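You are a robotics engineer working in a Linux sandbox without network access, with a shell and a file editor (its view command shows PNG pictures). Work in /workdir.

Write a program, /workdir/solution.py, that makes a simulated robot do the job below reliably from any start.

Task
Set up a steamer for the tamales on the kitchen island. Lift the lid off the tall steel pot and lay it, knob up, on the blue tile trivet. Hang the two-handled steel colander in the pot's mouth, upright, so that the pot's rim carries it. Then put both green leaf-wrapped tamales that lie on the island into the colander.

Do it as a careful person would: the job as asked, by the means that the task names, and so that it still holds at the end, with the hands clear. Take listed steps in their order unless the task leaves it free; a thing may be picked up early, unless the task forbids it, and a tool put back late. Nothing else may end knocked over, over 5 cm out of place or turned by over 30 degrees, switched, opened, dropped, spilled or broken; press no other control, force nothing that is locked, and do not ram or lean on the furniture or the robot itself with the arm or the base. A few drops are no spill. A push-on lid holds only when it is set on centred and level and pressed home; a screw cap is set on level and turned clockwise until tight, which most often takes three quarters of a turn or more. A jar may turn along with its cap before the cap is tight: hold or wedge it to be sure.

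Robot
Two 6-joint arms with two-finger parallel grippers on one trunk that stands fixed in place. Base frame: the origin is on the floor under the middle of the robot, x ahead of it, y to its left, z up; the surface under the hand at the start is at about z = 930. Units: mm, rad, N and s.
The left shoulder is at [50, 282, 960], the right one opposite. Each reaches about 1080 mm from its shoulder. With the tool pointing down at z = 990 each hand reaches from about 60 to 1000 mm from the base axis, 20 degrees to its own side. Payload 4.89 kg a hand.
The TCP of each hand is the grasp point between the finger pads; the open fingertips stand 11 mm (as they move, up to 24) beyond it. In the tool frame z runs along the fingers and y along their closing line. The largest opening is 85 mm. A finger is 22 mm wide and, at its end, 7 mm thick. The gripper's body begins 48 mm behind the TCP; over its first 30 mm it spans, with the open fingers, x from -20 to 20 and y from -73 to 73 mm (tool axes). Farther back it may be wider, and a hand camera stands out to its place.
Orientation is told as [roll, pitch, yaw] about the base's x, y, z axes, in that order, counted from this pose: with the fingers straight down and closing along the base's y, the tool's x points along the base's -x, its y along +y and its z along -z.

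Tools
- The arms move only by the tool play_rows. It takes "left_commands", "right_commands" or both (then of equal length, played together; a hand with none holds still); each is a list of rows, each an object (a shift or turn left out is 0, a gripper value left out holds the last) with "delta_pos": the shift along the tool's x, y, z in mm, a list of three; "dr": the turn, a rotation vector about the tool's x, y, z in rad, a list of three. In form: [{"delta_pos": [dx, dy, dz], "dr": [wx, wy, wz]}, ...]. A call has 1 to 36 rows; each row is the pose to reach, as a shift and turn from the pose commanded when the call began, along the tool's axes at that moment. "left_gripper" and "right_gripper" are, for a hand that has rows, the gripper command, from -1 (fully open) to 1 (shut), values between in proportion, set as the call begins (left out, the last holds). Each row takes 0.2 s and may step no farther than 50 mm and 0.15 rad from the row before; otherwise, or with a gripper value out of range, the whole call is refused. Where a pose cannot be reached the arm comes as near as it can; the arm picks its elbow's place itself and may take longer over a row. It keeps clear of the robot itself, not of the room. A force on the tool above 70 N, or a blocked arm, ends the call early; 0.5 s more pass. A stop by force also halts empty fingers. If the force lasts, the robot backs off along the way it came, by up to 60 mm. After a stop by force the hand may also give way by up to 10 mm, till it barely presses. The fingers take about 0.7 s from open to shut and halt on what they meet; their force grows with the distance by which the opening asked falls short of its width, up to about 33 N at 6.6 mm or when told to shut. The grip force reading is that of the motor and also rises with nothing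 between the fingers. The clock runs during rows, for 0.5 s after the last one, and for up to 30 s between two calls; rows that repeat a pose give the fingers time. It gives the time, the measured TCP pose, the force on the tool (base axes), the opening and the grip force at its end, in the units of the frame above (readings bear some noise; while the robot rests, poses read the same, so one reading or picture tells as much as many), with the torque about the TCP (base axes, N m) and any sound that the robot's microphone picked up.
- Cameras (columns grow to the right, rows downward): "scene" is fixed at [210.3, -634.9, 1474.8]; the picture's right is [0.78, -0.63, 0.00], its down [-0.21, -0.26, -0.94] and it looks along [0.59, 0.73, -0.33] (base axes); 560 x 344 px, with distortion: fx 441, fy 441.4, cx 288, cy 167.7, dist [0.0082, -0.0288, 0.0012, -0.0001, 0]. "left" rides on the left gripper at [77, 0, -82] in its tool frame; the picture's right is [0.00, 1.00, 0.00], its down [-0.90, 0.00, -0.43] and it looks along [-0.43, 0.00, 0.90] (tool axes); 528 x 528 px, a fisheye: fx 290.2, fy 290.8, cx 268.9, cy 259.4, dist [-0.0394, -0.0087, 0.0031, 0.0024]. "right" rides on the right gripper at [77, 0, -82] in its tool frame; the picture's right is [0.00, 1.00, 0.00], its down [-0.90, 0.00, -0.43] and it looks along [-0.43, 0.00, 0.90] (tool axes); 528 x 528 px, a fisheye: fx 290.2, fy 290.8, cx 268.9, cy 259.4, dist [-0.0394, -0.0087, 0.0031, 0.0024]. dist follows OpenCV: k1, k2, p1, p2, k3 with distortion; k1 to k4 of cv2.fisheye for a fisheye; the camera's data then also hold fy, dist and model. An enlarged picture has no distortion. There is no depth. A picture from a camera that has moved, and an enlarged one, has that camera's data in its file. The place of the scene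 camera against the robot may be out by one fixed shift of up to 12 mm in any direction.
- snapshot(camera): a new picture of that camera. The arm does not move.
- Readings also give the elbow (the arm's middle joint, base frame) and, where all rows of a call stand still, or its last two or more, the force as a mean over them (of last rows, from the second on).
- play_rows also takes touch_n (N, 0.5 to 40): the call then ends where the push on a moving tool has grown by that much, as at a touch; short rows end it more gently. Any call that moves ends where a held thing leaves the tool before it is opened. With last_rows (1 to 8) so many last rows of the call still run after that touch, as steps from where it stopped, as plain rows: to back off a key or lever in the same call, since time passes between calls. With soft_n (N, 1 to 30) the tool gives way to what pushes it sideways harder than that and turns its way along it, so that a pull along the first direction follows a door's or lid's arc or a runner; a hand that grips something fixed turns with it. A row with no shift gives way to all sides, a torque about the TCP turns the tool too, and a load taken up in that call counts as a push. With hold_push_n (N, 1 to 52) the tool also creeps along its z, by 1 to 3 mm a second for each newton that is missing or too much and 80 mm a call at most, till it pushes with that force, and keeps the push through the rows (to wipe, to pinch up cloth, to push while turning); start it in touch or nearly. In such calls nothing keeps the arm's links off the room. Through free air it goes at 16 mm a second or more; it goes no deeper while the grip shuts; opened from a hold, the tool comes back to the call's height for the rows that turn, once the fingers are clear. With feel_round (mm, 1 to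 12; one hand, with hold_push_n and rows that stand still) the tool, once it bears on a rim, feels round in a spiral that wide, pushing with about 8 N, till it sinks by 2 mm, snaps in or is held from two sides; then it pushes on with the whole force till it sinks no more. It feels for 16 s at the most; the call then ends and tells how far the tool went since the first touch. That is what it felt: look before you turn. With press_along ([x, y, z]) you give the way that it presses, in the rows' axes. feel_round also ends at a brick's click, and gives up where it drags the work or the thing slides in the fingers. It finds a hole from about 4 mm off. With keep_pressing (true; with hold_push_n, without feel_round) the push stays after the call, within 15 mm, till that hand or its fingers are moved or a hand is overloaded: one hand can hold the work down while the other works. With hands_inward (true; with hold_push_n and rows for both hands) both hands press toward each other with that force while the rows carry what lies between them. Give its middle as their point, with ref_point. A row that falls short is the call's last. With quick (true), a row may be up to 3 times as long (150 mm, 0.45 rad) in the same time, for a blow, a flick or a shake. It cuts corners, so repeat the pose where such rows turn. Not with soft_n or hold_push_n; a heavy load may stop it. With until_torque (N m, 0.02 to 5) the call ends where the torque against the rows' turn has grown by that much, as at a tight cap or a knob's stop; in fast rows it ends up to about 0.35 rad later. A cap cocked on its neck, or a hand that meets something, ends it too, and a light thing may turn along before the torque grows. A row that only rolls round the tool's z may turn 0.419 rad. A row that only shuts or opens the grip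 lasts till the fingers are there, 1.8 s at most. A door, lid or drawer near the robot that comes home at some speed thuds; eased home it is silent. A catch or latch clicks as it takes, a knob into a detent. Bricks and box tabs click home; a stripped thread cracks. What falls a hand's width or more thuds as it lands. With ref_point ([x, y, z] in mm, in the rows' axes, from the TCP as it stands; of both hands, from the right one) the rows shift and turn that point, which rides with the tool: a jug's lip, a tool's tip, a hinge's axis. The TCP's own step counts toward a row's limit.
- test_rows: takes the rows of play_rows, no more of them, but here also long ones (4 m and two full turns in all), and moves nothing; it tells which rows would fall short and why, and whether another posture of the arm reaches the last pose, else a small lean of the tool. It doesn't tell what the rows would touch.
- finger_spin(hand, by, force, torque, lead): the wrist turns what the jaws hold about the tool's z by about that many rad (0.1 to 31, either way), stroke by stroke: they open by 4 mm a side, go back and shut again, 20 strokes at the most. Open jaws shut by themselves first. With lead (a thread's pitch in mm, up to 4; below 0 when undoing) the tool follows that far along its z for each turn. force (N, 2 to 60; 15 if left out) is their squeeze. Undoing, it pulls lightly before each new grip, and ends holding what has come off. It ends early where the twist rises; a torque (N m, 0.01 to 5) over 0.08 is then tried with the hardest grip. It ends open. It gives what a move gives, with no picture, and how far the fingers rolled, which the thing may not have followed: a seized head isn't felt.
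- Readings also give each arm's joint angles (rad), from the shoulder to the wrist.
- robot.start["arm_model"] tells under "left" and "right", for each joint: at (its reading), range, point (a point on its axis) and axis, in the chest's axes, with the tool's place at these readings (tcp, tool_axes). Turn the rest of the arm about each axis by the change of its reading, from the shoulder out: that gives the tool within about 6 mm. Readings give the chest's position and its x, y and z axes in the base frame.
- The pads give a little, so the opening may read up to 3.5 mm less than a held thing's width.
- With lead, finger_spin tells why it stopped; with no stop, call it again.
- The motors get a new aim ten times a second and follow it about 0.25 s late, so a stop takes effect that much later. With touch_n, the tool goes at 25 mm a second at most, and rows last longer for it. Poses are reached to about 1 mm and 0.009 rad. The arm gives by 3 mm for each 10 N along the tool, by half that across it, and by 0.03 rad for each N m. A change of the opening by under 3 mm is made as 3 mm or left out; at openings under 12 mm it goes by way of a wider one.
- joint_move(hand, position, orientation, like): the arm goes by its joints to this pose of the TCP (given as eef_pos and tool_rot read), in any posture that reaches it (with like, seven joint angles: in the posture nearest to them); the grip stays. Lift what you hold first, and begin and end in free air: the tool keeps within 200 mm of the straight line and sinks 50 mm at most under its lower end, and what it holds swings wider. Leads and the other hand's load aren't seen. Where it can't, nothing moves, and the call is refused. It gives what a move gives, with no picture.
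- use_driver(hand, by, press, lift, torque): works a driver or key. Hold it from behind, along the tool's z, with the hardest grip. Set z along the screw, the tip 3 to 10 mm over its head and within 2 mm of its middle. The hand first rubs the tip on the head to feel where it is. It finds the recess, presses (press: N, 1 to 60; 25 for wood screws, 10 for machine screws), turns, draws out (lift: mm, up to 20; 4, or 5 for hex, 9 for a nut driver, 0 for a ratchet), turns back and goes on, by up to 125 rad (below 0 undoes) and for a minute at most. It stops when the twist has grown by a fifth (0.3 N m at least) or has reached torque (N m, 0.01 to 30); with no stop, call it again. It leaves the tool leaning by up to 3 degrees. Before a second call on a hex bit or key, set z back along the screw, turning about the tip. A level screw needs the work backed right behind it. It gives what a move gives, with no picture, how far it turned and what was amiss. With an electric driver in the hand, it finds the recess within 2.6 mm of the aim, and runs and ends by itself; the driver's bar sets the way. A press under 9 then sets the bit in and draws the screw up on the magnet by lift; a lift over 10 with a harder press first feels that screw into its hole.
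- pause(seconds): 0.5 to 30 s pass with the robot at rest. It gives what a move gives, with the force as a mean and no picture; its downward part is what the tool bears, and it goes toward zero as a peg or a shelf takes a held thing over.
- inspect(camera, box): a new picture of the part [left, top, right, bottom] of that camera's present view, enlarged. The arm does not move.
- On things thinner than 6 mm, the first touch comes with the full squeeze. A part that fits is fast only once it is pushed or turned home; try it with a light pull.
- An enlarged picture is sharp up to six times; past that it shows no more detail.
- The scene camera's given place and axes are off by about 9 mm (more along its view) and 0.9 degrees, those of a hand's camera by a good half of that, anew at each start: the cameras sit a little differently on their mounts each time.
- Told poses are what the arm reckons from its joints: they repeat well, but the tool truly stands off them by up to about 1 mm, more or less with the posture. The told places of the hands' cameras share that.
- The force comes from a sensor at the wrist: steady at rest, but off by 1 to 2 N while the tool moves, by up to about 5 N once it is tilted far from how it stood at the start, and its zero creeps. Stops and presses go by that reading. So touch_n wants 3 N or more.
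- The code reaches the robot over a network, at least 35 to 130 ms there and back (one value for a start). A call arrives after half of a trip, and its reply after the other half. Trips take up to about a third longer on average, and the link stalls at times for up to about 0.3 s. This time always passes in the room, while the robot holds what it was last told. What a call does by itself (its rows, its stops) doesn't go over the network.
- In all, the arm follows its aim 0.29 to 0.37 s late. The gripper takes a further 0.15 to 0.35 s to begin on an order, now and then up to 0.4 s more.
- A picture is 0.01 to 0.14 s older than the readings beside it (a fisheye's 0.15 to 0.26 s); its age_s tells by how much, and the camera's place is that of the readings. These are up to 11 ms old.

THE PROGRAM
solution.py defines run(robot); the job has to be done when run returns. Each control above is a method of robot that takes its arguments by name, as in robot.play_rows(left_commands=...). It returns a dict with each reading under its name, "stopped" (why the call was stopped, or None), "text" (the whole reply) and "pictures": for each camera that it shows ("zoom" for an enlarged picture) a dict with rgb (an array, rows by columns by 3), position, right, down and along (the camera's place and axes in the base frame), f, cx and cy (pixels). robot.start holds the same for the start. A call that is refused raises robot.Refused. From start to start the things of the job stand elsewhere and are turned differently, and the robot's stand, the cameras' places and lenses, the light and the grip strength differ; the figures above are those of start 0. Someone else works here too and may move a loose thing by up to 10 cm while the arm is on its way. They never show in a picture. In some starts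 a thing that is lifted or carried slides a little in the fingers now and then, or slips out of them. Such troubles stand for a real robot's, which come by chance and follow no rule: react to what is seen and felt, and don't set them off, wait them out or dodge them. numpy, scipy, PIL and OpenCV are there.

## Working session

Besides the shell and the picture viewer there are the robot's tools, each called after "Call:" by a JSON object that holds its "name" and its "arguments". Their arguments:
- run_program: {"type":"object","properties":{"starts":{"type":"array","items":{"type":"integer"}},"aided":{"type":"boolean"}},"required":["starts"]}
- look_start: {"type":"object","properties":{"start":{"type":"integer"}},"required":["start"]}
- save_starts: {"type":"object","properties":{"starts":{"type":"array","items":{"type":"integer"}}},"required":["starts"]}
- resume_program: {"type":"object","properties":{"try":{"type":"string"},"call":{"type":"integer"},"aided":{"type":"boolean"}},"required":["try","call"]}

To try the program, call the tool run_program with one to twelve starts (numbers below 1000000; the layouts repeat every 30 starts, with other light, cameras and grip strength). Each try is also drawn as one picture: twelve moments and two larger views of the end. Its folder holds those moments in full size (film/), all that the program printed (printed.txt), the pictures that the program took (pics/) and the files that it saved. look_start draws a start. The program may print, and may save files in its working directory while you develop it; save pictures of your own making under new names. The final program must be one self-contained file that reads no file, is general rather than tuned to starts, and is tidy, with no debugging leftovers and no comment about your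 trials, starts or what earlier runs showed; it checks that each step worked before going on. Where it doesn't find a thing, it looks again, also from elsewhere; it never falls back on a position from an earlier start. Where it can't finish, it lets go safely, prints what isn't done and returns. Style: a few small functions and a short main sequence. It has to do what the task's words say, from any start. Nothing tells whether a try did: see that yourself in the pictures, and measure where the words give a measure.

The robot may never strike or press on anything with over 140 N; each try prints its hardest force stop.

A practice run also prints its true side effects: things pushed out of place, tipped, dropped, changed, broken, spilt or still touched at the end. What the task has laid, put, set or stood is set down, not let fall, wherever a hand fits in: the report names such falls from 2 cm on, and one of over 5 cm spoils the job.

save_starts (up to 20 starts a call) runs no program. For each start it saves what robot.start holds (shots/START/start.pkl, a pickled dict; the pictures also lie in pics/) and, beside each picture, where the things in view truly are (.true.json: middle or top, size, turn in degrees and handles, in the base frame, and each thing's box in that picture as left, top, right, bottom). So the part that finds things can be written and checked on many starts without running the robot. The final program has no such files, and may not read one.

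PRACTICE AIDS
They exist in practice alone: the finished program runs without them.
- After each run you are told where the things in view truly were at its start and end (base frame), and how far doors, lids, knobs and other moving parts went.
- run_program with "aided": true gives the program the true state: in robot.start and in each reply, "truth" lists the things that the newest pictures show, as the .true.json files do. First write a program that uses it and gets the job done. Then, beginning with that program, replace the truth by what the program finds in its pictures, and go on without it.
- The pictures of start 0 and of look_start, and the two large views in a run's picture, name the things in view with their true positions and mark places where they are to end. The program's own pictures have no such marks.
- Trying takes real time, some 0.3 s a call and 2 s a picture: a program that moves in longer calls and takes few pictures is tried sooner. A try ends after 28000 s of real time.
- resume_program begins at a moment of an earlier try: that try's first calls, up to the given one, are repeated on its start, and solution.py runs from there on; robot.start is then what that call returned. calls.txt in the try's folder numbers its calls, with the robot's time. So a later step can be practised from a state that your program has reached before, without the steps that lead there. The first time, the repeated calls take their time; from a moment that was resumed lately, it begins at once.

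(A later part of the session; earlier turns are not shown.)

```bash
cd /workdir; for d in runs/056_*; do echo $d; cut -c6- $d/x.txt; done
```

```text
runs/056_start33
4 l 20 0 S 63.0 7 0 0 2.1/12/21 2.1/15/19 2.1/14/16
4 l 20 1 S 62.8 7 0 0 2.3/19/36 2.3/18/31 2.3/18/28
4 l 20 2 S 62.7 6 0 0 2.4/18/44 2.9/20/41 2.1/17/38
4 l 20 3 S 62.5 6 0 0 3.4/26/56 3.4/25/52 3.4/25/48
4 l 20 4 S 62.3 5 0 0 9.0/35/57 3.3/32/54 3.6/22/50
4 l 20 5 S 62.2 3 0 0 3.7/33/56 4.2/28/54 4.2/27/50
4 l 20 6 S 62.0 3 0 0 3.6/25/54 3.6/25/52 3.6/25/49
4 l 20 7 S 61.8 6 0 0 22.7/39/55 6.2/35/56 3.3/25/49
4 l 20 8 S 61.7 4 0 0 3.4/26/58 3.4/25/54 3.4/24/52
4 l 20 9 S 61.5 6 0 0 23.3/41/60 6.8/29/54 3.6/25/50
4 l 20 10 S 61.3 6 0 0 18.6/39/59 9.4/34/55 3.2/22/53
4 l 20 11 S 61.2 4 0 0 3.9/24/62 4.7/26/59 4.4/24/55
4 l 20 12 S 61.0 3 0 0 6.2/31/60 4.1/25/56 4.6/26/53
4 l 20 13 S 60.8 7 0 0 24.5/41/65 11.6/33/57 3.7/33/52
4 l 20 14 S 60.7 3 0 0 6.0/30/58 4.4/26/58 4.4/26/54
4 l 20 15 S 60.5 5 0 0 21.6/38/59 6.2/27/55 3.2/22/54
runs/056_start34
4 r 32 0 S 63.0 5 0 0 2.6/15/18 2.3/14/16 2.3/14/11
4 r 32 1 S 62.8 6 0 0 2.8/14/33 2.5/17/29 2.5/18/23
4 r 32 2 S 62.7 5 0 0 3.2/24/42 3.2/23/36 3.2/23/31
4 r 32 3 S 62.5 3 0 0 2.8/15/40 2.8/15/37 2.8/14/33
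4 r 32 4 S 62.3 7 0 1 6.5/35/59 1.7/16/9! 2.0/12/4
4 r 32 5 S 61.7 6 1 0 2.9/20/22 2.6/19/20 2.6/18/16
4 r 32 6 S 61.6 5 1 0 2.7/16/33 2.7/17/28 2.7/16/26
4 r 32 7 S 61.4 3 1 0 2.6/15/34 2.6/16/30 2.9/17/26
4 r 32 8 S 61.2 7 1 1 4.1/27/55 2.2/19/7! 2.5/10/-0
runs/056_start44
4 r 32 0 S 63.0 5 0 0 2.2/12/15 2.2/13/9 2.2/11/6
4 r 32 1 S 62.8 4 0 0 2.4/12/18 2.4/12/12 2.0/11/7
4 r 32 2 S 62.7 6 0 0 2.1/14/28 2.1/14/25 2.1/14/20
4 r 32 3 S 62.5 3 0 0 2.3/12/27 2.3/13/21 2.3/12/17
4 r 32 4 S 62.3 3 0 0 2.5/13/22 2.5/14/19 2.5/14/16
4 r 32 5 S 62.2 4 0 0 2.6/18/26 2.6/18/23 2.6/16/18
4 r 32 6 S 62.0 3 0 0 3.2/20/24 2.8/18/19 2.8/17/17
4 r 32 7 S 61.8 3 0 0 3.0/19/24 2.6/18/18 2.6/12/13
4 r 32 8 S 61.7 6 0 0 3.1/17/32 3.1/18/28 3.1/17/23
4 r 32 9 S 61.5 6 0 0 3.3/20/48 3.3/20/43 3.3/20/37
4 r 32 10 S 61.3 6 0 0 8.7/32/55 3.5/20/50 3.5/20/43
4 r 32 11 S 61.2 7 0 0 20.8/38/60 9.6/29/52 4.0/24/45
4 r 32 12 S 61.0 4 0 0 7.4/31/54 4.6/19/50 2.6/17/44
4 r 32 13 S 60.8 5 0 0 9.2/32/57 4.0/28/49 4.0/24/45
4 r 32 14 S 60.7 3 0 0 3.7/25/54 3.7/25/51 3.7/25/46
4 r 32 15 S 60.5 5 0 1 7.9/35/60 2.3/12/5! 2.3/12/4
runs/056_start63
4 l 32 0 S 63.0 4 0 0 2.5/12/8 2.1/11/1 2.1/11/-1
4 l 32 1 S 62.8 7 0 0 2.7/17/14 2.3/15/9 2.1/14/1
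4 l 32 2 S 62.7 6 0 0 2.8/14/12 2.4/14/5 2.4/12/-1
4 l 32 3 S 62.5 6 0 0 2.4/17/12 2.6/13/6 2.4/13/-1
4 l 32 4 S 62.3 6 0 0 2.6/17/10 2.8/14/4 2.6/13/-1
4 l 32 5 S 62.2 4 0 0 2.7/14/9 2.2/13/3 2.2/13/-1
4 l 32 6 S 62.0 4 0 0 2.9/14/9 2.4/13/4 2.4/13/-1
4 l 32 7 S 61.8 5 0 0 3.1/14/10 3.1/14/4 2.6/13/-1
4 l 32 8 S 61.7 5 0 0 2.7/16/8 2.7/16/3 2.2/16/-1
4 l 32 9 S 61.5 3 0 0 2.9/15/7 2.9/15/1 2.9/14/-2
4 l 32 10 S 61.3 6 0 0 2.6/15/12 2.6/14/6 2.4/14/-1
4 l 32 11 S 61.2 4 0 0 2.7/15/8 2.7/14/3 2.5/14/-1
4 l 32 12 S 61.0 4 0 0 2.7/16/9 2.7/15/3 2.2/15/-1
4 l 32 13 S 60.8 3 0 0 2.9/15/7 2.4/15/1 2.4/14/-1
4 l 32 14 S 60.7 7 0 0 3.0/17/16 3.0/16/11 2.5/15/4
4 l 32 15 S 60.5 3 0 0 2.7/16/6 2.7/16/1 2.7/16/-1
5 r 20 0 S 63.0 5 0 0 2.5/14/12 2.5/14/9 2.5/14/6
5 r 20 1 S 62.8 7 0 0 2.7/17/22 2.7/17/18 2.3/16/13
5 r 20 2 S 62.7 5 0 0 2.4/15/26 2.8/18/23 2.4/17/22
5 r 20 3 S 62.5 4 0 0 3.5/20/29 3.5/20/25 3.0/19/21
5 r 20 4 S 62.3 6 0 0 2.8/18/36 2.8/19/32 2.8/18/28
5 r 20 5 S 62.2 5 0 0 2.7/17/39 2.7/17/35 2.7/17/33
5 r 20 6 S 62.0 5 0 0 2.9/17/44 3.1/18/41 3.1/18/39
5 r 20 7 S 61.8 6 0 0 4.2/25/51 4.2/25/49 4.2/25/45
5 r 20 8 S 61.7 6 0 0 11.4/36/56 7.5/28/50 3.4/22/46
5 r 20 9 S 61.5 3 0 0 4.5/25/51 4.5/25/46 4.5/25/42
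5 r 20 10 S 61.3 7 0 0 14.6/37/56 4.7/35/51 4.2/24/48
5 r 20 11 S 61.2 5 0 0 10.1/35/56 3.9/32/54 3.9/26/51
5 r 20 12 S 61.0 6 0 0 22.3/39/54 3.9/32/50 4.1/25/46
5 r 20 13 S 60.8 4 0 0 5.2/33/54 5.2/33/51 5.2/31/46
5 r 20 14 S 60.7 5 0 0 7.4/34/57 5.3/34/53 4.8/33/51
5 r 20 15 S 60.5 4 0 0 4.4/24/58 5.0/26/55 4.6/25/52
```

```bash
cd /workdir && cat build.sh && ls dev runs | head -120 && wc -l dev/p_*.py
```

```text
#!/bin/bash
cd /workdir/dev
case $1 in
 aided) cat p_0head.py p_1arm.py p_2plan.py p_3move.py p_5job.py aided.py shim.py;;
 dev) cat p_0head.py p_1arm.py p_2plan.py p_3move.py p_4see.py p_5job.py shim.py;;
 final) cat p_0head.py p_1arm.py p_2plan.py p_3move.py p_4see.py p_5job.py;;
esac > ../solution.py
python3 -m py_compile ../solution.py
dev:
aided.py
cal.pkl
cl.py
close.pkl
data.py
e1.py
e2.py
e3.py
e4.py
e5.py
ed.py
events.py
far.py
filmtest.py
frames.py
g1.py
geom.py
grips.py
griptest.py
kin.py
lib.py
many.py
manyshow.py
mk.sh
mk_many.sh
mot.py
offline.py
p_0head.py
p_1arm.py
p_2plan.py
p_3move.py
p_4see.py
p_5job.py
plantest.py
r0.pkl
r1.pkl
shim.py
skewtest.py
slide.py
strength.py
t14.py
t45.py
t7.py
v0.py
v1.py
v10.py
v11.py
v12.py
v13.py
v2.py
v3.py
v4.py
v5.py
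v6.py
v7.py
v7s.py
v8.py
v9.py
vh.py
w1.py
w2.py
w3.py
w4.py
w5.py
w6.py
w7.py
w8.py
x1.py
x2.py

runs:
002_start12
003_start19
004_start19
005_start12
005_start8
006_start12
006_start13
007_start19
008_start0
008_start1
008_start2
008_start3
008_start4
008_start5
008_start6
008_start7
008_start8
008_start9
009_start10
009_start11
009_start12
009_start13
009_start14
009_start15
009_start16
009_start17
009_start18
009_start7
010_start10
010_start13
010_start17
010_start18
011_start14
011_start42
011_start45
011_start7
012_start2
012_start45
012_start8
013_start0
013_start12
013_start2
013_start45
013_start5
013_start7
014_start5
015_start5
016_start5
   94 dev/p_0head.py
  128 dev/p_1arm.py
  199 dev/p_2plan.py
  114 dev/p_3move.py
  215 dev/p_4see.py
  318 dev/p_5job.py
 1068 total
```

```bash
cd /workdir && cat dev/p_0head.py dev/p_1arm.py dev/p_2plan.py
```

```text
"""Set up a steamer: lid onto the trivet, colander into the pot, both tamales into the colander.

Lengths are in mm, angles in rad. A pose is a pair (place, axes) in the base frame.
"""
from collections import Counter, namedtuple
from contextlib import suppress
from copy import copy
from itertools import chain, combinations

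import cv2
import numpy as np
from scipy.optimize import least_squares
from scipy.spatial.transform import Rotation

TABLE = 930.0
UP = np.array([0.0, 0.0, 1.0])
DOWN = np.diag([-1.0, 1.0, -1.0])
OPEN = 85.0
SIDE = {"left": 1.0, "right": -1.0}
OTHER = {"left": "right", "right": "left"}

# A thing is placed by the middle of its knob (lid), of its rim (pot, colander) or of its body.
Thing = namedtuple("Thing", "kind at axes")
STANDS = {"pot": 172.0, "lid": 48.0, "colander": 125.0, "tamal": 14.0, "trivet": 8.0, "block": 20.0}
LID_OVER_POT, COLANDER_OVER_POT = 42.0, 48.0
SECTIONS = {
    "pot": [(0, -170), (104, -170), (104, -27), (138, -27), (104, -27), (104, 0), (109, 0)],
    "lid": [(110, -42), (60, -27), (10, -20), (18, 6), (0, 6)],
    "colander": [(0, -101), (51, -101), (74, -88), (91, -68), (102, -48), (107, -28), (111, 0), (118, 0),
                 (118, -8), (148, -8)],
    "tamal": [(41, -14), (41, 14), (0, 14)],
    "trivet": [(120, 0), (0, 0)],
    "block": [(62, -20), (62, 20), (0, 20)],
}
STRETCH = {"tamal": 32.0}


class Stuck(Exception):
    """A step can't go on as planned."""


# ---------------------------------------------------------------- geometry

def unit(v):
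    return v / np.maximum(np.linalg.norm(v, axis=-1, keepdims=True), 1e-9)


def dot(a, b):
    return (a * b).sum(-1)


def apply(axes, v):
    return (axes @ np.asarray(v, float)[..., None])[..., 0]


def heading(angle):
    return np.stack([np.cos(angle), np.sin(angle), np.zeros_like(angle)], -1)


def euler(order, *angles):
    """Rotations about the moving axes named in `order`, for whole arrays of angles."""
    a = np.stack(np.broadcast_arrays(*angles), -1).astype(float)
    return Rotation.from_euler(order, a.reshape(-1, len(order))).as_matrix().reshape(a.shape[:-1] + (3, 3))


def leaning(toward, lean, spin=0.0, roll=0.0):
    """Tool axes with the fingers leaning toward a heading; with no spin the camera is on the upper side."""
    return euler("ZYZ", toward, -np.asarray(lean), np.pi + np.asarray(spin)) @ euler("X", roll) @ DOWN


def grid(*values):
    return [g.ravel() for g in np.meshgrid(*values, indexing="ij")]


def degrees(start, stop, step):
    return np.radians(np.arange(start, stop + 1e-6, step))


def gap(a, b):
    return float(np.linalg.norm((a - b)[:2]))


def yaw(thing):
    return float(np.arctan2(thing.axes[1, 0], thing.axes[0, 0]))


def tilt(thing):
    return float(np.arccos(np.clip(thing.axes[2, 2], -1, 1)))


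def level(thing, z):
    return Thing(thing.kind, np.r_[thing.at[:2], z], euler("Z", yaw(thing)))


# ---------------------------------------------------------------- the arms' reach and clearance

BASE = np.array([60.0, 420.0, 960.0])
UPPER, FORE, OFFSET, WRIST, HAND = 425.0, 392.0, 134.0, 100.0, 242.0
LOW = np.array([-2.96, -1.65, 0.03, -1.15, 0.3, -3.054])
HIGH = np.array([2.96, 1.95, 2.6, 4.76, 2.84, 3.054])


def joints_for(hand, p, R):
    """Joint angles (elbow up) for tool poses, and the reach that is to spare. The right arm mirrors the left."""
    mirror = np.array([1.0, SIDE[hand], 1.0])
    x, z = R[..., 0] * mirror, R[..., 2] * mirror
    wrist = p * mirror - HAND * z - BASE
    aside = np.arcsin(np.minimum(OFFSET / np.hypot(wrist[..., 0], wrist[..., 1]), 1))
    plane = np.arctan2(wrist[..., 1], wrist[..., 0]) + aside
    ahead, across = heading(plane), heading(plane + np.pi / 2)
    link = unit(np.cross(z, across))
    out, high = dot(wrist - WRIST * link, ahead), (wrist - WRIST * link)[..., 2]
    span = np.hypot(out, high)
    bend = np.arccos(np.clip((span ** 2 - UPPER ** 2 - FORE ** 2) / (2 * UPPER * FORE), -1, 1))
    swing = np.arctan2(out, high) - np.arctan2(FORE * np.sin(bend), UPPER + FORE * np.cos(bend))
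    pitch = swing + bend + np.arctan2(link[..., 2], dot(link, ahead))
    side = np.arccos(np.clip(-dot(z, across), -1, 1))
    spin = np.arctan2(-dot(x, np.cross(link, z)), -dot(x, link))
    return np.stack([-plane, swing, bend, pitch, side, spin], -1), UPPER + FORE - span


def posture(hand, q):
    """The tool's pose at joint angles, and the corners of the arm from the shoulder to the wrist."""
    mirror = np.array([1.0, SIDE[hand], 1.0])
    plane, swing, bend, pitch, side, spin = np.moveaxis(q, -1, 0)
    across = heading(np.pi / 2 - plane)
    elbow = BASE + UPPER * euler("ZY", -plane, swing)[..., 2]
    end = elbow + FORE * euler("ZY", -plane, swing + bend)[..., 2]
    frame = euler("ZY", -plane, swing + bend - pitch)
    R = frame @ euler("XZ", side - np.pi / 2, spin) @ DOWN
    knuckle, link = end - OFFSET * across, frame[..., 0]
    corners = [BASE - 138 * across, elbow - 138 * across, elbow, end, end + 15 * across,
               knuckle, knuckle - 20 * link, knuckle + WRIST * link]
    p = corners[-1] + HAND * R[..., 2]
    return p * mirror, mirror[:, None] * R * mirror, np.stack(corners, -2) * mirror


def reach_heading(hand, at):
    """The heading from an arm's shoulder to a place."""
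    return np.arctan2(at[1] - SIDE[hand] * BASE[1], at[0] - BASE[0])


def fingertip(opening):
    return 24.0 - 13.0 * (opening / OPEN) ** 2


def finger_balls(opening):
    """Balls (x, y, z, radius in the tool's frame) that cover both fingers."""
    y, z = opening / 2, fingertip(opening)
    root, knee = np.array([0, y + 14, z - 45, 17]), np.array([0, 52 + 0.12 * opening, -72 - 0.2 * opening, 16])
    one = np.array([(6, y + 4, z - 4, 5), (-6, y + 4, z - 4, 5), (0, y + 5, z - 20, 11), root, (root + knee) / 2, knee])
    return np.vstack([one, one * [1, -1, 1, 1]])


BODY_BALLS = np.array([(0, 0, -70, 24), (0, 22, -80, 22), (0, -22, -80, 22), (84, 0, -102, 25), (55, 0, -117, 10)]
                      + [(0, 0, z, 40) for z in range(-115, -280, -26)]
                      + [(-47, y, z, 11) for y in (-7, 7) for z in (-88, -104, -120)], float)
LINK_BALLS = [(0, t, 60) for t in (0.45, 0.6, 0.75, 0.9)] + [(1, t, 64) for t in (0, 0.5, 1)] \
    + [(2, t, 58) for t in np.arange(0.14, 1, 0.14)] + [(k, t, 50) for k in (4, 6) for t in (0, 0.5, 1)]


def placed(balls, p, R):
    """Balls that ride with a pose, in the frame in which that pose is given."""
    centres = p[..., None, :] + balls[:, :3] @ np.swapaxes(R, -1, -2)
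    return np.concatenate([centres, np.broadcast_to(balls[:, 3:], centres.shape[:-1] + (1,))], -1)


def arm_balls(hand, q):
    p, R, corners = posture(hand, q)
    first, part, radius = (np.array(v) for v in zip(*LINK_BALLS))
    centres = corners[..., first, :] * (1 - part[:, None]) + corners[..., first + 1, :] * part[:, None]
    links = np.concatenate([centres, np.broadcast_to(radius[:, None], centres.shape[:-1] + (1,))], -1)
    return np.concatenate([links, placed(BODY_BALLS, p, R)], -2)


def lookout(hand):
    """Where a hand waits, out of the other's way and with the island in view."""
    return np.array([480.0, 400.0 * SIDE[hand], 1400.0]), leaning(-0.6 * SIDE[hand], 0.95)


def apart(balls, others):
    """How far balls keep outside of the distance at which the robot stops for its own other arm."""
    least = np.full(balls.shape[:-2], np.inf)
    for other in others:
        least = np.minimum(least, (np.linalg.norm(balls[..., :3] - other[:3], axis=-1) - balls[..., 3] - other[3]).min(-1))
    return least - 42


def distance_map(section):
    sheet = np.ones((800, 400), np.uint8)
    cv2.polylines(sheet, [np.array(section, np.int32) + np.array([0, 400], np.int32)], False, 0)
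    return cv2.distanceTransform(sheet, cv2.DIST_L2, cv2.DIST_MASK_PRECISE)


DISTANCE = {kind: distance_map(section) for kind, section in SECTIONS.items()}


def clearance(balls, things):
    """The least distance from balls to things, each taken as its section turned about its axis and stretched."""
    least = np.full(balls.shape[:-2], 200.0)
    for thing in things:
        v = (balls[..., :3] - thing.at) @ thing.axes
        rows = np.clip(v[..., 2] + 400.5, 0, 799).astype(int)
        along = np.maximum(np.abs(v[..., 0]) - STRETCH.get(thing.kind, 0), 0)
        cols = np.minimum(np.hypot(along, v[..., 1]) + 0.5, 399).astype(int)
        least = np.minimum(least, (DISTANCE[thing.kind][rows, cols] - balls[..., 3]).min(-1))
    return least


def room(hand, p, R, opening, things):
    """The least margin of paths (poses along the last axis) to the reach, the joints' ends and the things."""
    q, spare = joints_for(hand, p, R)
    margin = np.minimum(spare - 3, 300 * (np.minimum(q - LOW, HIGH - q).min(-1) - 0.03)).min(-1)
    margin[np.abs(np.diff(q, axis=-2)).max((-1, -2)) > 1.5] = -100
    ok = margin > 0
    arm, fingers = arm_balls(hand, q[ok]), placed(finger_balls(opening), p[ok], R[ok])
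    free = np.minimum(clearance(np.concatenate([arm, fingers], -2), things) - 2,
                      (arm[..., 2] - arm[..., 3]).min(-1) - TABLE - 5)
    margin[ok] = np.minimum(margin[ok], free.min(-1))
    return margin


# ---------------------------------------------------------------- grips, resting places and plans

# Grips are tool poses in a thing's frame. Ways are a thing's poses from the way in to where it rests.
Grips = namedtuple("Grips", "at axes cost")
Ways = namedtuple("Ways", "at axes cost")
Plan = namedtuple("Plan", "score hand thing take put")
# Openings to go in with and to let go with; the widths that a good grip reads;
# how far above its place a touch still counts as setting the thing down.
Handling = namedtuple("Handling", "enter release widths short")
HANDLING = {"lid": Handling(75.0, 62.0, (30, 42), 20.0),
            "colander": Handling(44.0, 34.0, (2, 12), 40.0),
            "tamal": Handling(OPEN, 80.0, (54, 76), 40.0)}


def hoop(radius, z, size, n=16):
    return np.c_[radius * heading(np.arange(n) * 2 * np.pi / n) + z * UP, np.full(n, size)]


LOAD = {"lid": hoop(102, -39, 9),
        "colander": np.vstack([hoop(140, -6, 10), hoop(88, -52, 14), hoop(52, -117, 8)]),
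        "tamal": np.array([(x, y, 0, 14) for x in (-51, 0, 51) for y in (-21, 21)], float)}


def lid_grips():
    toward, lean = grid(degrees(0, 350, 10), degrees(30, 72, 6))
    axes = leaning(toward, lean)
    return Grips(1.5 * UP - 8 * axes[..., 2], axes, 5 * lean)


def colander_grips():
    """Across the wall, clear of the handles, so deep that the flange lies behind the pads."""
    toward, spin, skew = grid(np.r_[degrees(40, 140, 10), degrees(220, 320, 10)], [-np.pi / 2, np.pi / 2],
                              degrees(0, 20, 10))
    axes = leaning(toward, np.radians(16), spin) @ euler("Y", -skew)
    return Grips(20 * axes[..., 2] - 113 * heading(toward) - UP, axes, 25 * skew)


def tamal_grips():
    """Across the middle, with the fingertips down at the table; a little askew where the arm needs that."""
    lean, skew, roll = grid(degrees(-10, 62, 6), degrees(-8, 8, 4), degrees(-4, 4, 4))
    axes = euler("ZX", skew, roll) @ leaning(0, lean)
    high = fingertip(66) * np.cos(lean) + 11 * np.abs(np.sin(lean)) + 42 * np.abs(np.sin(roll)) - STANDS["tamal"]
    back = np.minimum(high / np.cos(lean), 10)[:, None] * axes[..., 2] * [1, 1, 0]
    return Grips(high[:, None] * UP - back, axes, 70 * np.abs(roll) + 50 * np.abs(skew) + 3 * np.abs(lean - 0.3))


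GRIPS = {"lid": lid_grips(), "colander": colander_grips(), "tamal": tamal_grips()}
ENOUGH = 12.0
WAY_IN = np.array([1.0, 0.65, 0.3, 0.0])


def ways_to(at, axes, entry, cost, tip=0.0):
    """Straight ways from `at + entry` to `at`; `tip` is a rotation vector that the thing loses on the way."""
    tips = WAY_IN[:, None] * (tip + np.zeros_like(entry))[:, None]
    tipped = Rotation.from_rotvec(tips.reshape(-1, 3)).as_matrix().reshape(tips.shape + (3,))
    return Ways(np.reshape(at, (-1, 1, 3)) + WAY_IN[:, None] * entry[:, None], tipped @ axes[:, None], cost)


def onto(at, yaws):
    return ways_to(at, euler("Z", yaws), np.tile(50 * UP, (len(yaws), 1)), np.zeros(len(yaws)))


def onto_trivet(trivet):
    return onto(trivet.at + STANDS["lid"] * UP, degrees(0, 350, 10))


def into_pot(pot):
    """Straight down; or, where the pot is far, from nearer by and foot first."""
    spin, back, cant = grid(degrees(0, 350, 10), [0, 25, 50], degrees(0, 4, 4))
    entry = (110 - 0.1 * back)[:, None] * UP - back[:, None] * [1, 0, 0]
    return ways_to(pot.at + COLANDER_OVER_POT * UP, euler("YZ", -cant, spin), entry, 0.08 * back + 90 * cant,
                   np.radians(0.3 * back)[:, None] * [0, -1, 0])


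def into_colander(colander, inside):
    """Onto the bowl's floor or the tamal that lies there; a little short of that where the arm can't get so deep."""
    spin, slope, bank, short, ahead, back = grid(degrees(-75, 75, 15), degrees(-20, 30, 10), degrees(-20, 20, 10),
                                                 np.arange(0, 37, 6), [-30, -15, 0, 10], [0, 40, 55, 70])
    depth = 72 - 26 * inside - short
    at = colander.at - depth[:, None] * UP + ahead[:, None] * heading(spin)
    entry = (depth + 38)[:, None] * UP - back[:, None] * heading(spin)
    cost = 0.7 * short + 15 * np.abs(slope) + 20 * np.abs(bank) + 0.4 * np.abs(ahead) + 0.05 * back
    return ways_to(at, euler("ZYX", spin, slope, bank), entry, cost)


def paths(p, R, shifts):
    """Poses shifted step by step, with the steps along the last axis."""
    p = np.stack([p + shift for shift in shifts], -2)
    return p, np.broadcast_to(R[..., None, :, :], p.shape + (3,)).copy()


def take_paths(thing, grips):
    """The tool's stand-off, a pose nearer by, the grip and the first lift."""
    p, R = thing.at + apply(thing.axes, grips.at), thing.axes @ grips.axes
    off = 15 * UP - 55 * R[..., 2]
    return paths(p, R, [off, 0.65 * off, 0, 30 * UP - [10, 0, 0]])


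def put_paths(at, axes, grips):
    """The tool's poses for each grip along each way, and last the pose that it draws back to."""
    p, R = at + apply(axes, grips.at[:, None, None]), axes @ grips.axes[:, None, None]
    out = p[..., -1:, :] - 65 * R[..., -1:, :, 2] - [8, 0, 0]
    return np.concatenate([p, out], -2), np.concatenate([R, R[..., -1:, :, :]], -3)


def plan_move(hand, thing, grips, ways, things):
    """The best plan for one hand to take a thing by one of the grips and set it down by one of the ways.

    A single grip is one that the hand has already.
    """
    handling, held = HANDLING[thing.kind], len(grips.cost) == 1
    take = take_paths(thing, grips)
    joints = joints_for(hand, *take)[0]
    waiting = arm_balls(OTHER[hand], joints_for(OTHER[hand], *lookout(OTHER[hand]))[0])
    free = np.minimum(room(hand, *take, handling.enter, things), apart(arm_balls(hand, joints), waiting).min(-1))
    free = np.full(1, ENOUGH) if held else np.minimum(free, ENOUGH)
    keep = np.argsort(grips.cost - free)[:30]
    keep = keep[free[keep] > 0]
    grips, plan = Grips(*(v[keep] for v in grips)), Plan(-np.inf, hand, thing, None, None)
    sample = np.unique(np.geomspace(1, len(ways.cost), 10 ** 6 if held else 20000).astype(int)) - 1
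    for some in np.array_split(np.argsort(ways.cost)[sample], len(sample) // 150 + 1):
        at, axes, cost = (v[some] for v in ways)
        if not len(keep) or plan.score > (free[keep] - grips.cost).max() - cost[0] - 1:
            break
        p, R = put_paths(at, axes, grips)
        margin = np.minimum(free[keep, None], room(hand, p, R, handling.release, things))
        margin = np.minimum(margin, clearance(placed(LOAD[thing.kind], at[:, :2], axes[:, :2]), things).min(-1))
        swing = np.abs(joints_for(hand, p[:, :, 0], R[:, :, 0])[0] - joints[keep, None, -1]).max(-1)
        score = margin - grips.cost[:, None] - cost - swing - 8 * np.maximum(swing - (0 if held else 2), 0)
        score[margin <= 0] = -np.inf
        g, k = np.unravel_index(score.argmax(), score.shape)
        if score[g, k] > plan.score:
            plan = Plan(score[g, k], hand, thing, list(zip(take[0][keep[g]], take[1][keep[g]])), list(zip(p[g, k], R[g, k])))
    return plan


def either_way(thing):
    return [thing, thing._replace(axes=thing.axes * [-1, -1, 1])] if thing.kind == "tamal" else [thing]


def best_plan(thing, ways, things, setbacks):
    """The best plan of either hand. After setbacks other grips get a chance, and so does the other hand."""
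    grips, tries = GRIPS[thing.kind], sum(setbacks.values())
    grips = grips._replace(cost=grips.cost + 3 * tries * np.random.default_rng(tries).random(len(grips.cost)))
    plans = (plan_move(hand, end, grips, ways, things) for hand in SIDE for end in either_way(thing))
    return max(plans, key=lambda plan: plan.score - 5 * setbacks[plan.hand] ** 2)


def plan_turning(tamal, things):
    """A hand and a path for its shut fingers that push a tamal round by one end, to where it is easier to grip."""
    options = []
    for start, side, turn in zip(*grid(yaw(tamal) + np.array([0, np.pi]), [-1, 1], degrees(20, 80, 15))):
        pivot, sweep = tamal.at - 80 * heading(start), start + side * np.linspace(0.22, -turn, 8)
        after = Thing("tamal", pivot + 80 * heading(sweep[-1]), euler("Z", sweep[-1]))
        if after.at[1] < min(tamal.at[1], -230) or clearance(placed(LOAD["tamal"], after.at, after.axes), things) < 15:
            continue
        tips = pivot + 130 * heading(sweep) + 46 * side * heading(sweep + np.pi / 2)
        tips = np.vstack([tips[0] + 45 * UP, tips, tips[-2] + 45 * UP])
        for hand in SIDE:
            toward, lean = grid(reach_heading(hand, tamal.at) + degrees(-40, 40, 10), degrees(18, 60, 6))
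            R = np.repeat(leaning(toward, lean)[:, None], len(tips), 1)
            p = tips - fingertip(0) * R[..., 2] + (11 * np.sin(lean) - 10)[:, None, None] * UP
            margin = np.minimum(room(hand, p, R, 0.0, things), ENOUGH)
            k = np.argmax(margin - lean)
            if margin[k] > 0:
                ease = max(room(hand, *take_paths(end, GRIPS["tamal"]), OPEN, things).max() for end in either_way(after))
                options.append((min(ease, 30) + 0.3 * margin[k] - 5 * turn - 15 * lean[k], hand, list(zip(p[k], R[k]))))
    if not options:
        raise Stuck("no arm reaches the tamal")
    return max(options, key=lambda option: option[0])[1:]


def route(hand, start, goal, riding, things, other_arm):
    """Poses along a path through the joints that arches over the things, and swerves where that isn't enough."""
    a, b = joints_for(hand, *start)[0], joints_for(hand, *goal)[0]
    arch = np.stack(grid(*[[0, 0.06, 0.13, 0.22, 0.33, 0.46]] * 2))[..., None] * [0, -1, 0, -1, 0, 0]
    chance = np.random.default_rng(0)
    best, least = None, np.inf
    for swerve in np.r_[0, np.repeat([0.08, 0.16, 0.3], 4)]:
        out, back = arch + swerve * chance.normal(size=arch.shape)
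        corners = np.broadcast_arrays(a, a + out, b + back, b)
        q = np.concatenate([np.linspace(u, v, n, axis=1) for u, v, n in zip(corners, corners[1:], (12, 40, 12))], 1)
        p, R, _ = posture(hand, q)
        balls = np.concatenate([arm_balls(hand, q), placed(riding, p, R)], -2)
        free = np.minimum(clearance(balls, things), (balls[..., 2] - balls[..., 3]).min(-1) - TABLE)
        free = np.minimum(free, apart(balls, other_arm))
        cost = (np.maximum(55 - free, 0) ** 2).mean(-1) + 100 * (np.linalg.norm(out, axis=-1) + np.linalg.norm(back, axis=-1))
        ends = min(free[0, 0], free[0, -1])
        cost += 200 * np.maximum(min(ends, 15) - free.min(-1), 0)
        cost[(free.min(-1) < min(4, ends - 2)) | ((q < LOW) | (q > HIGH)).any((1, 2))] = np.inf
        if cost.min() < least:
            best, least = list(zip(p[cost.argmin()], R[cost.argmin()])), cost.min()
        if least < 1200:
            break
    if best is None:
        raise Stuck(f"no free way for the {hand} arm")
    return best
```

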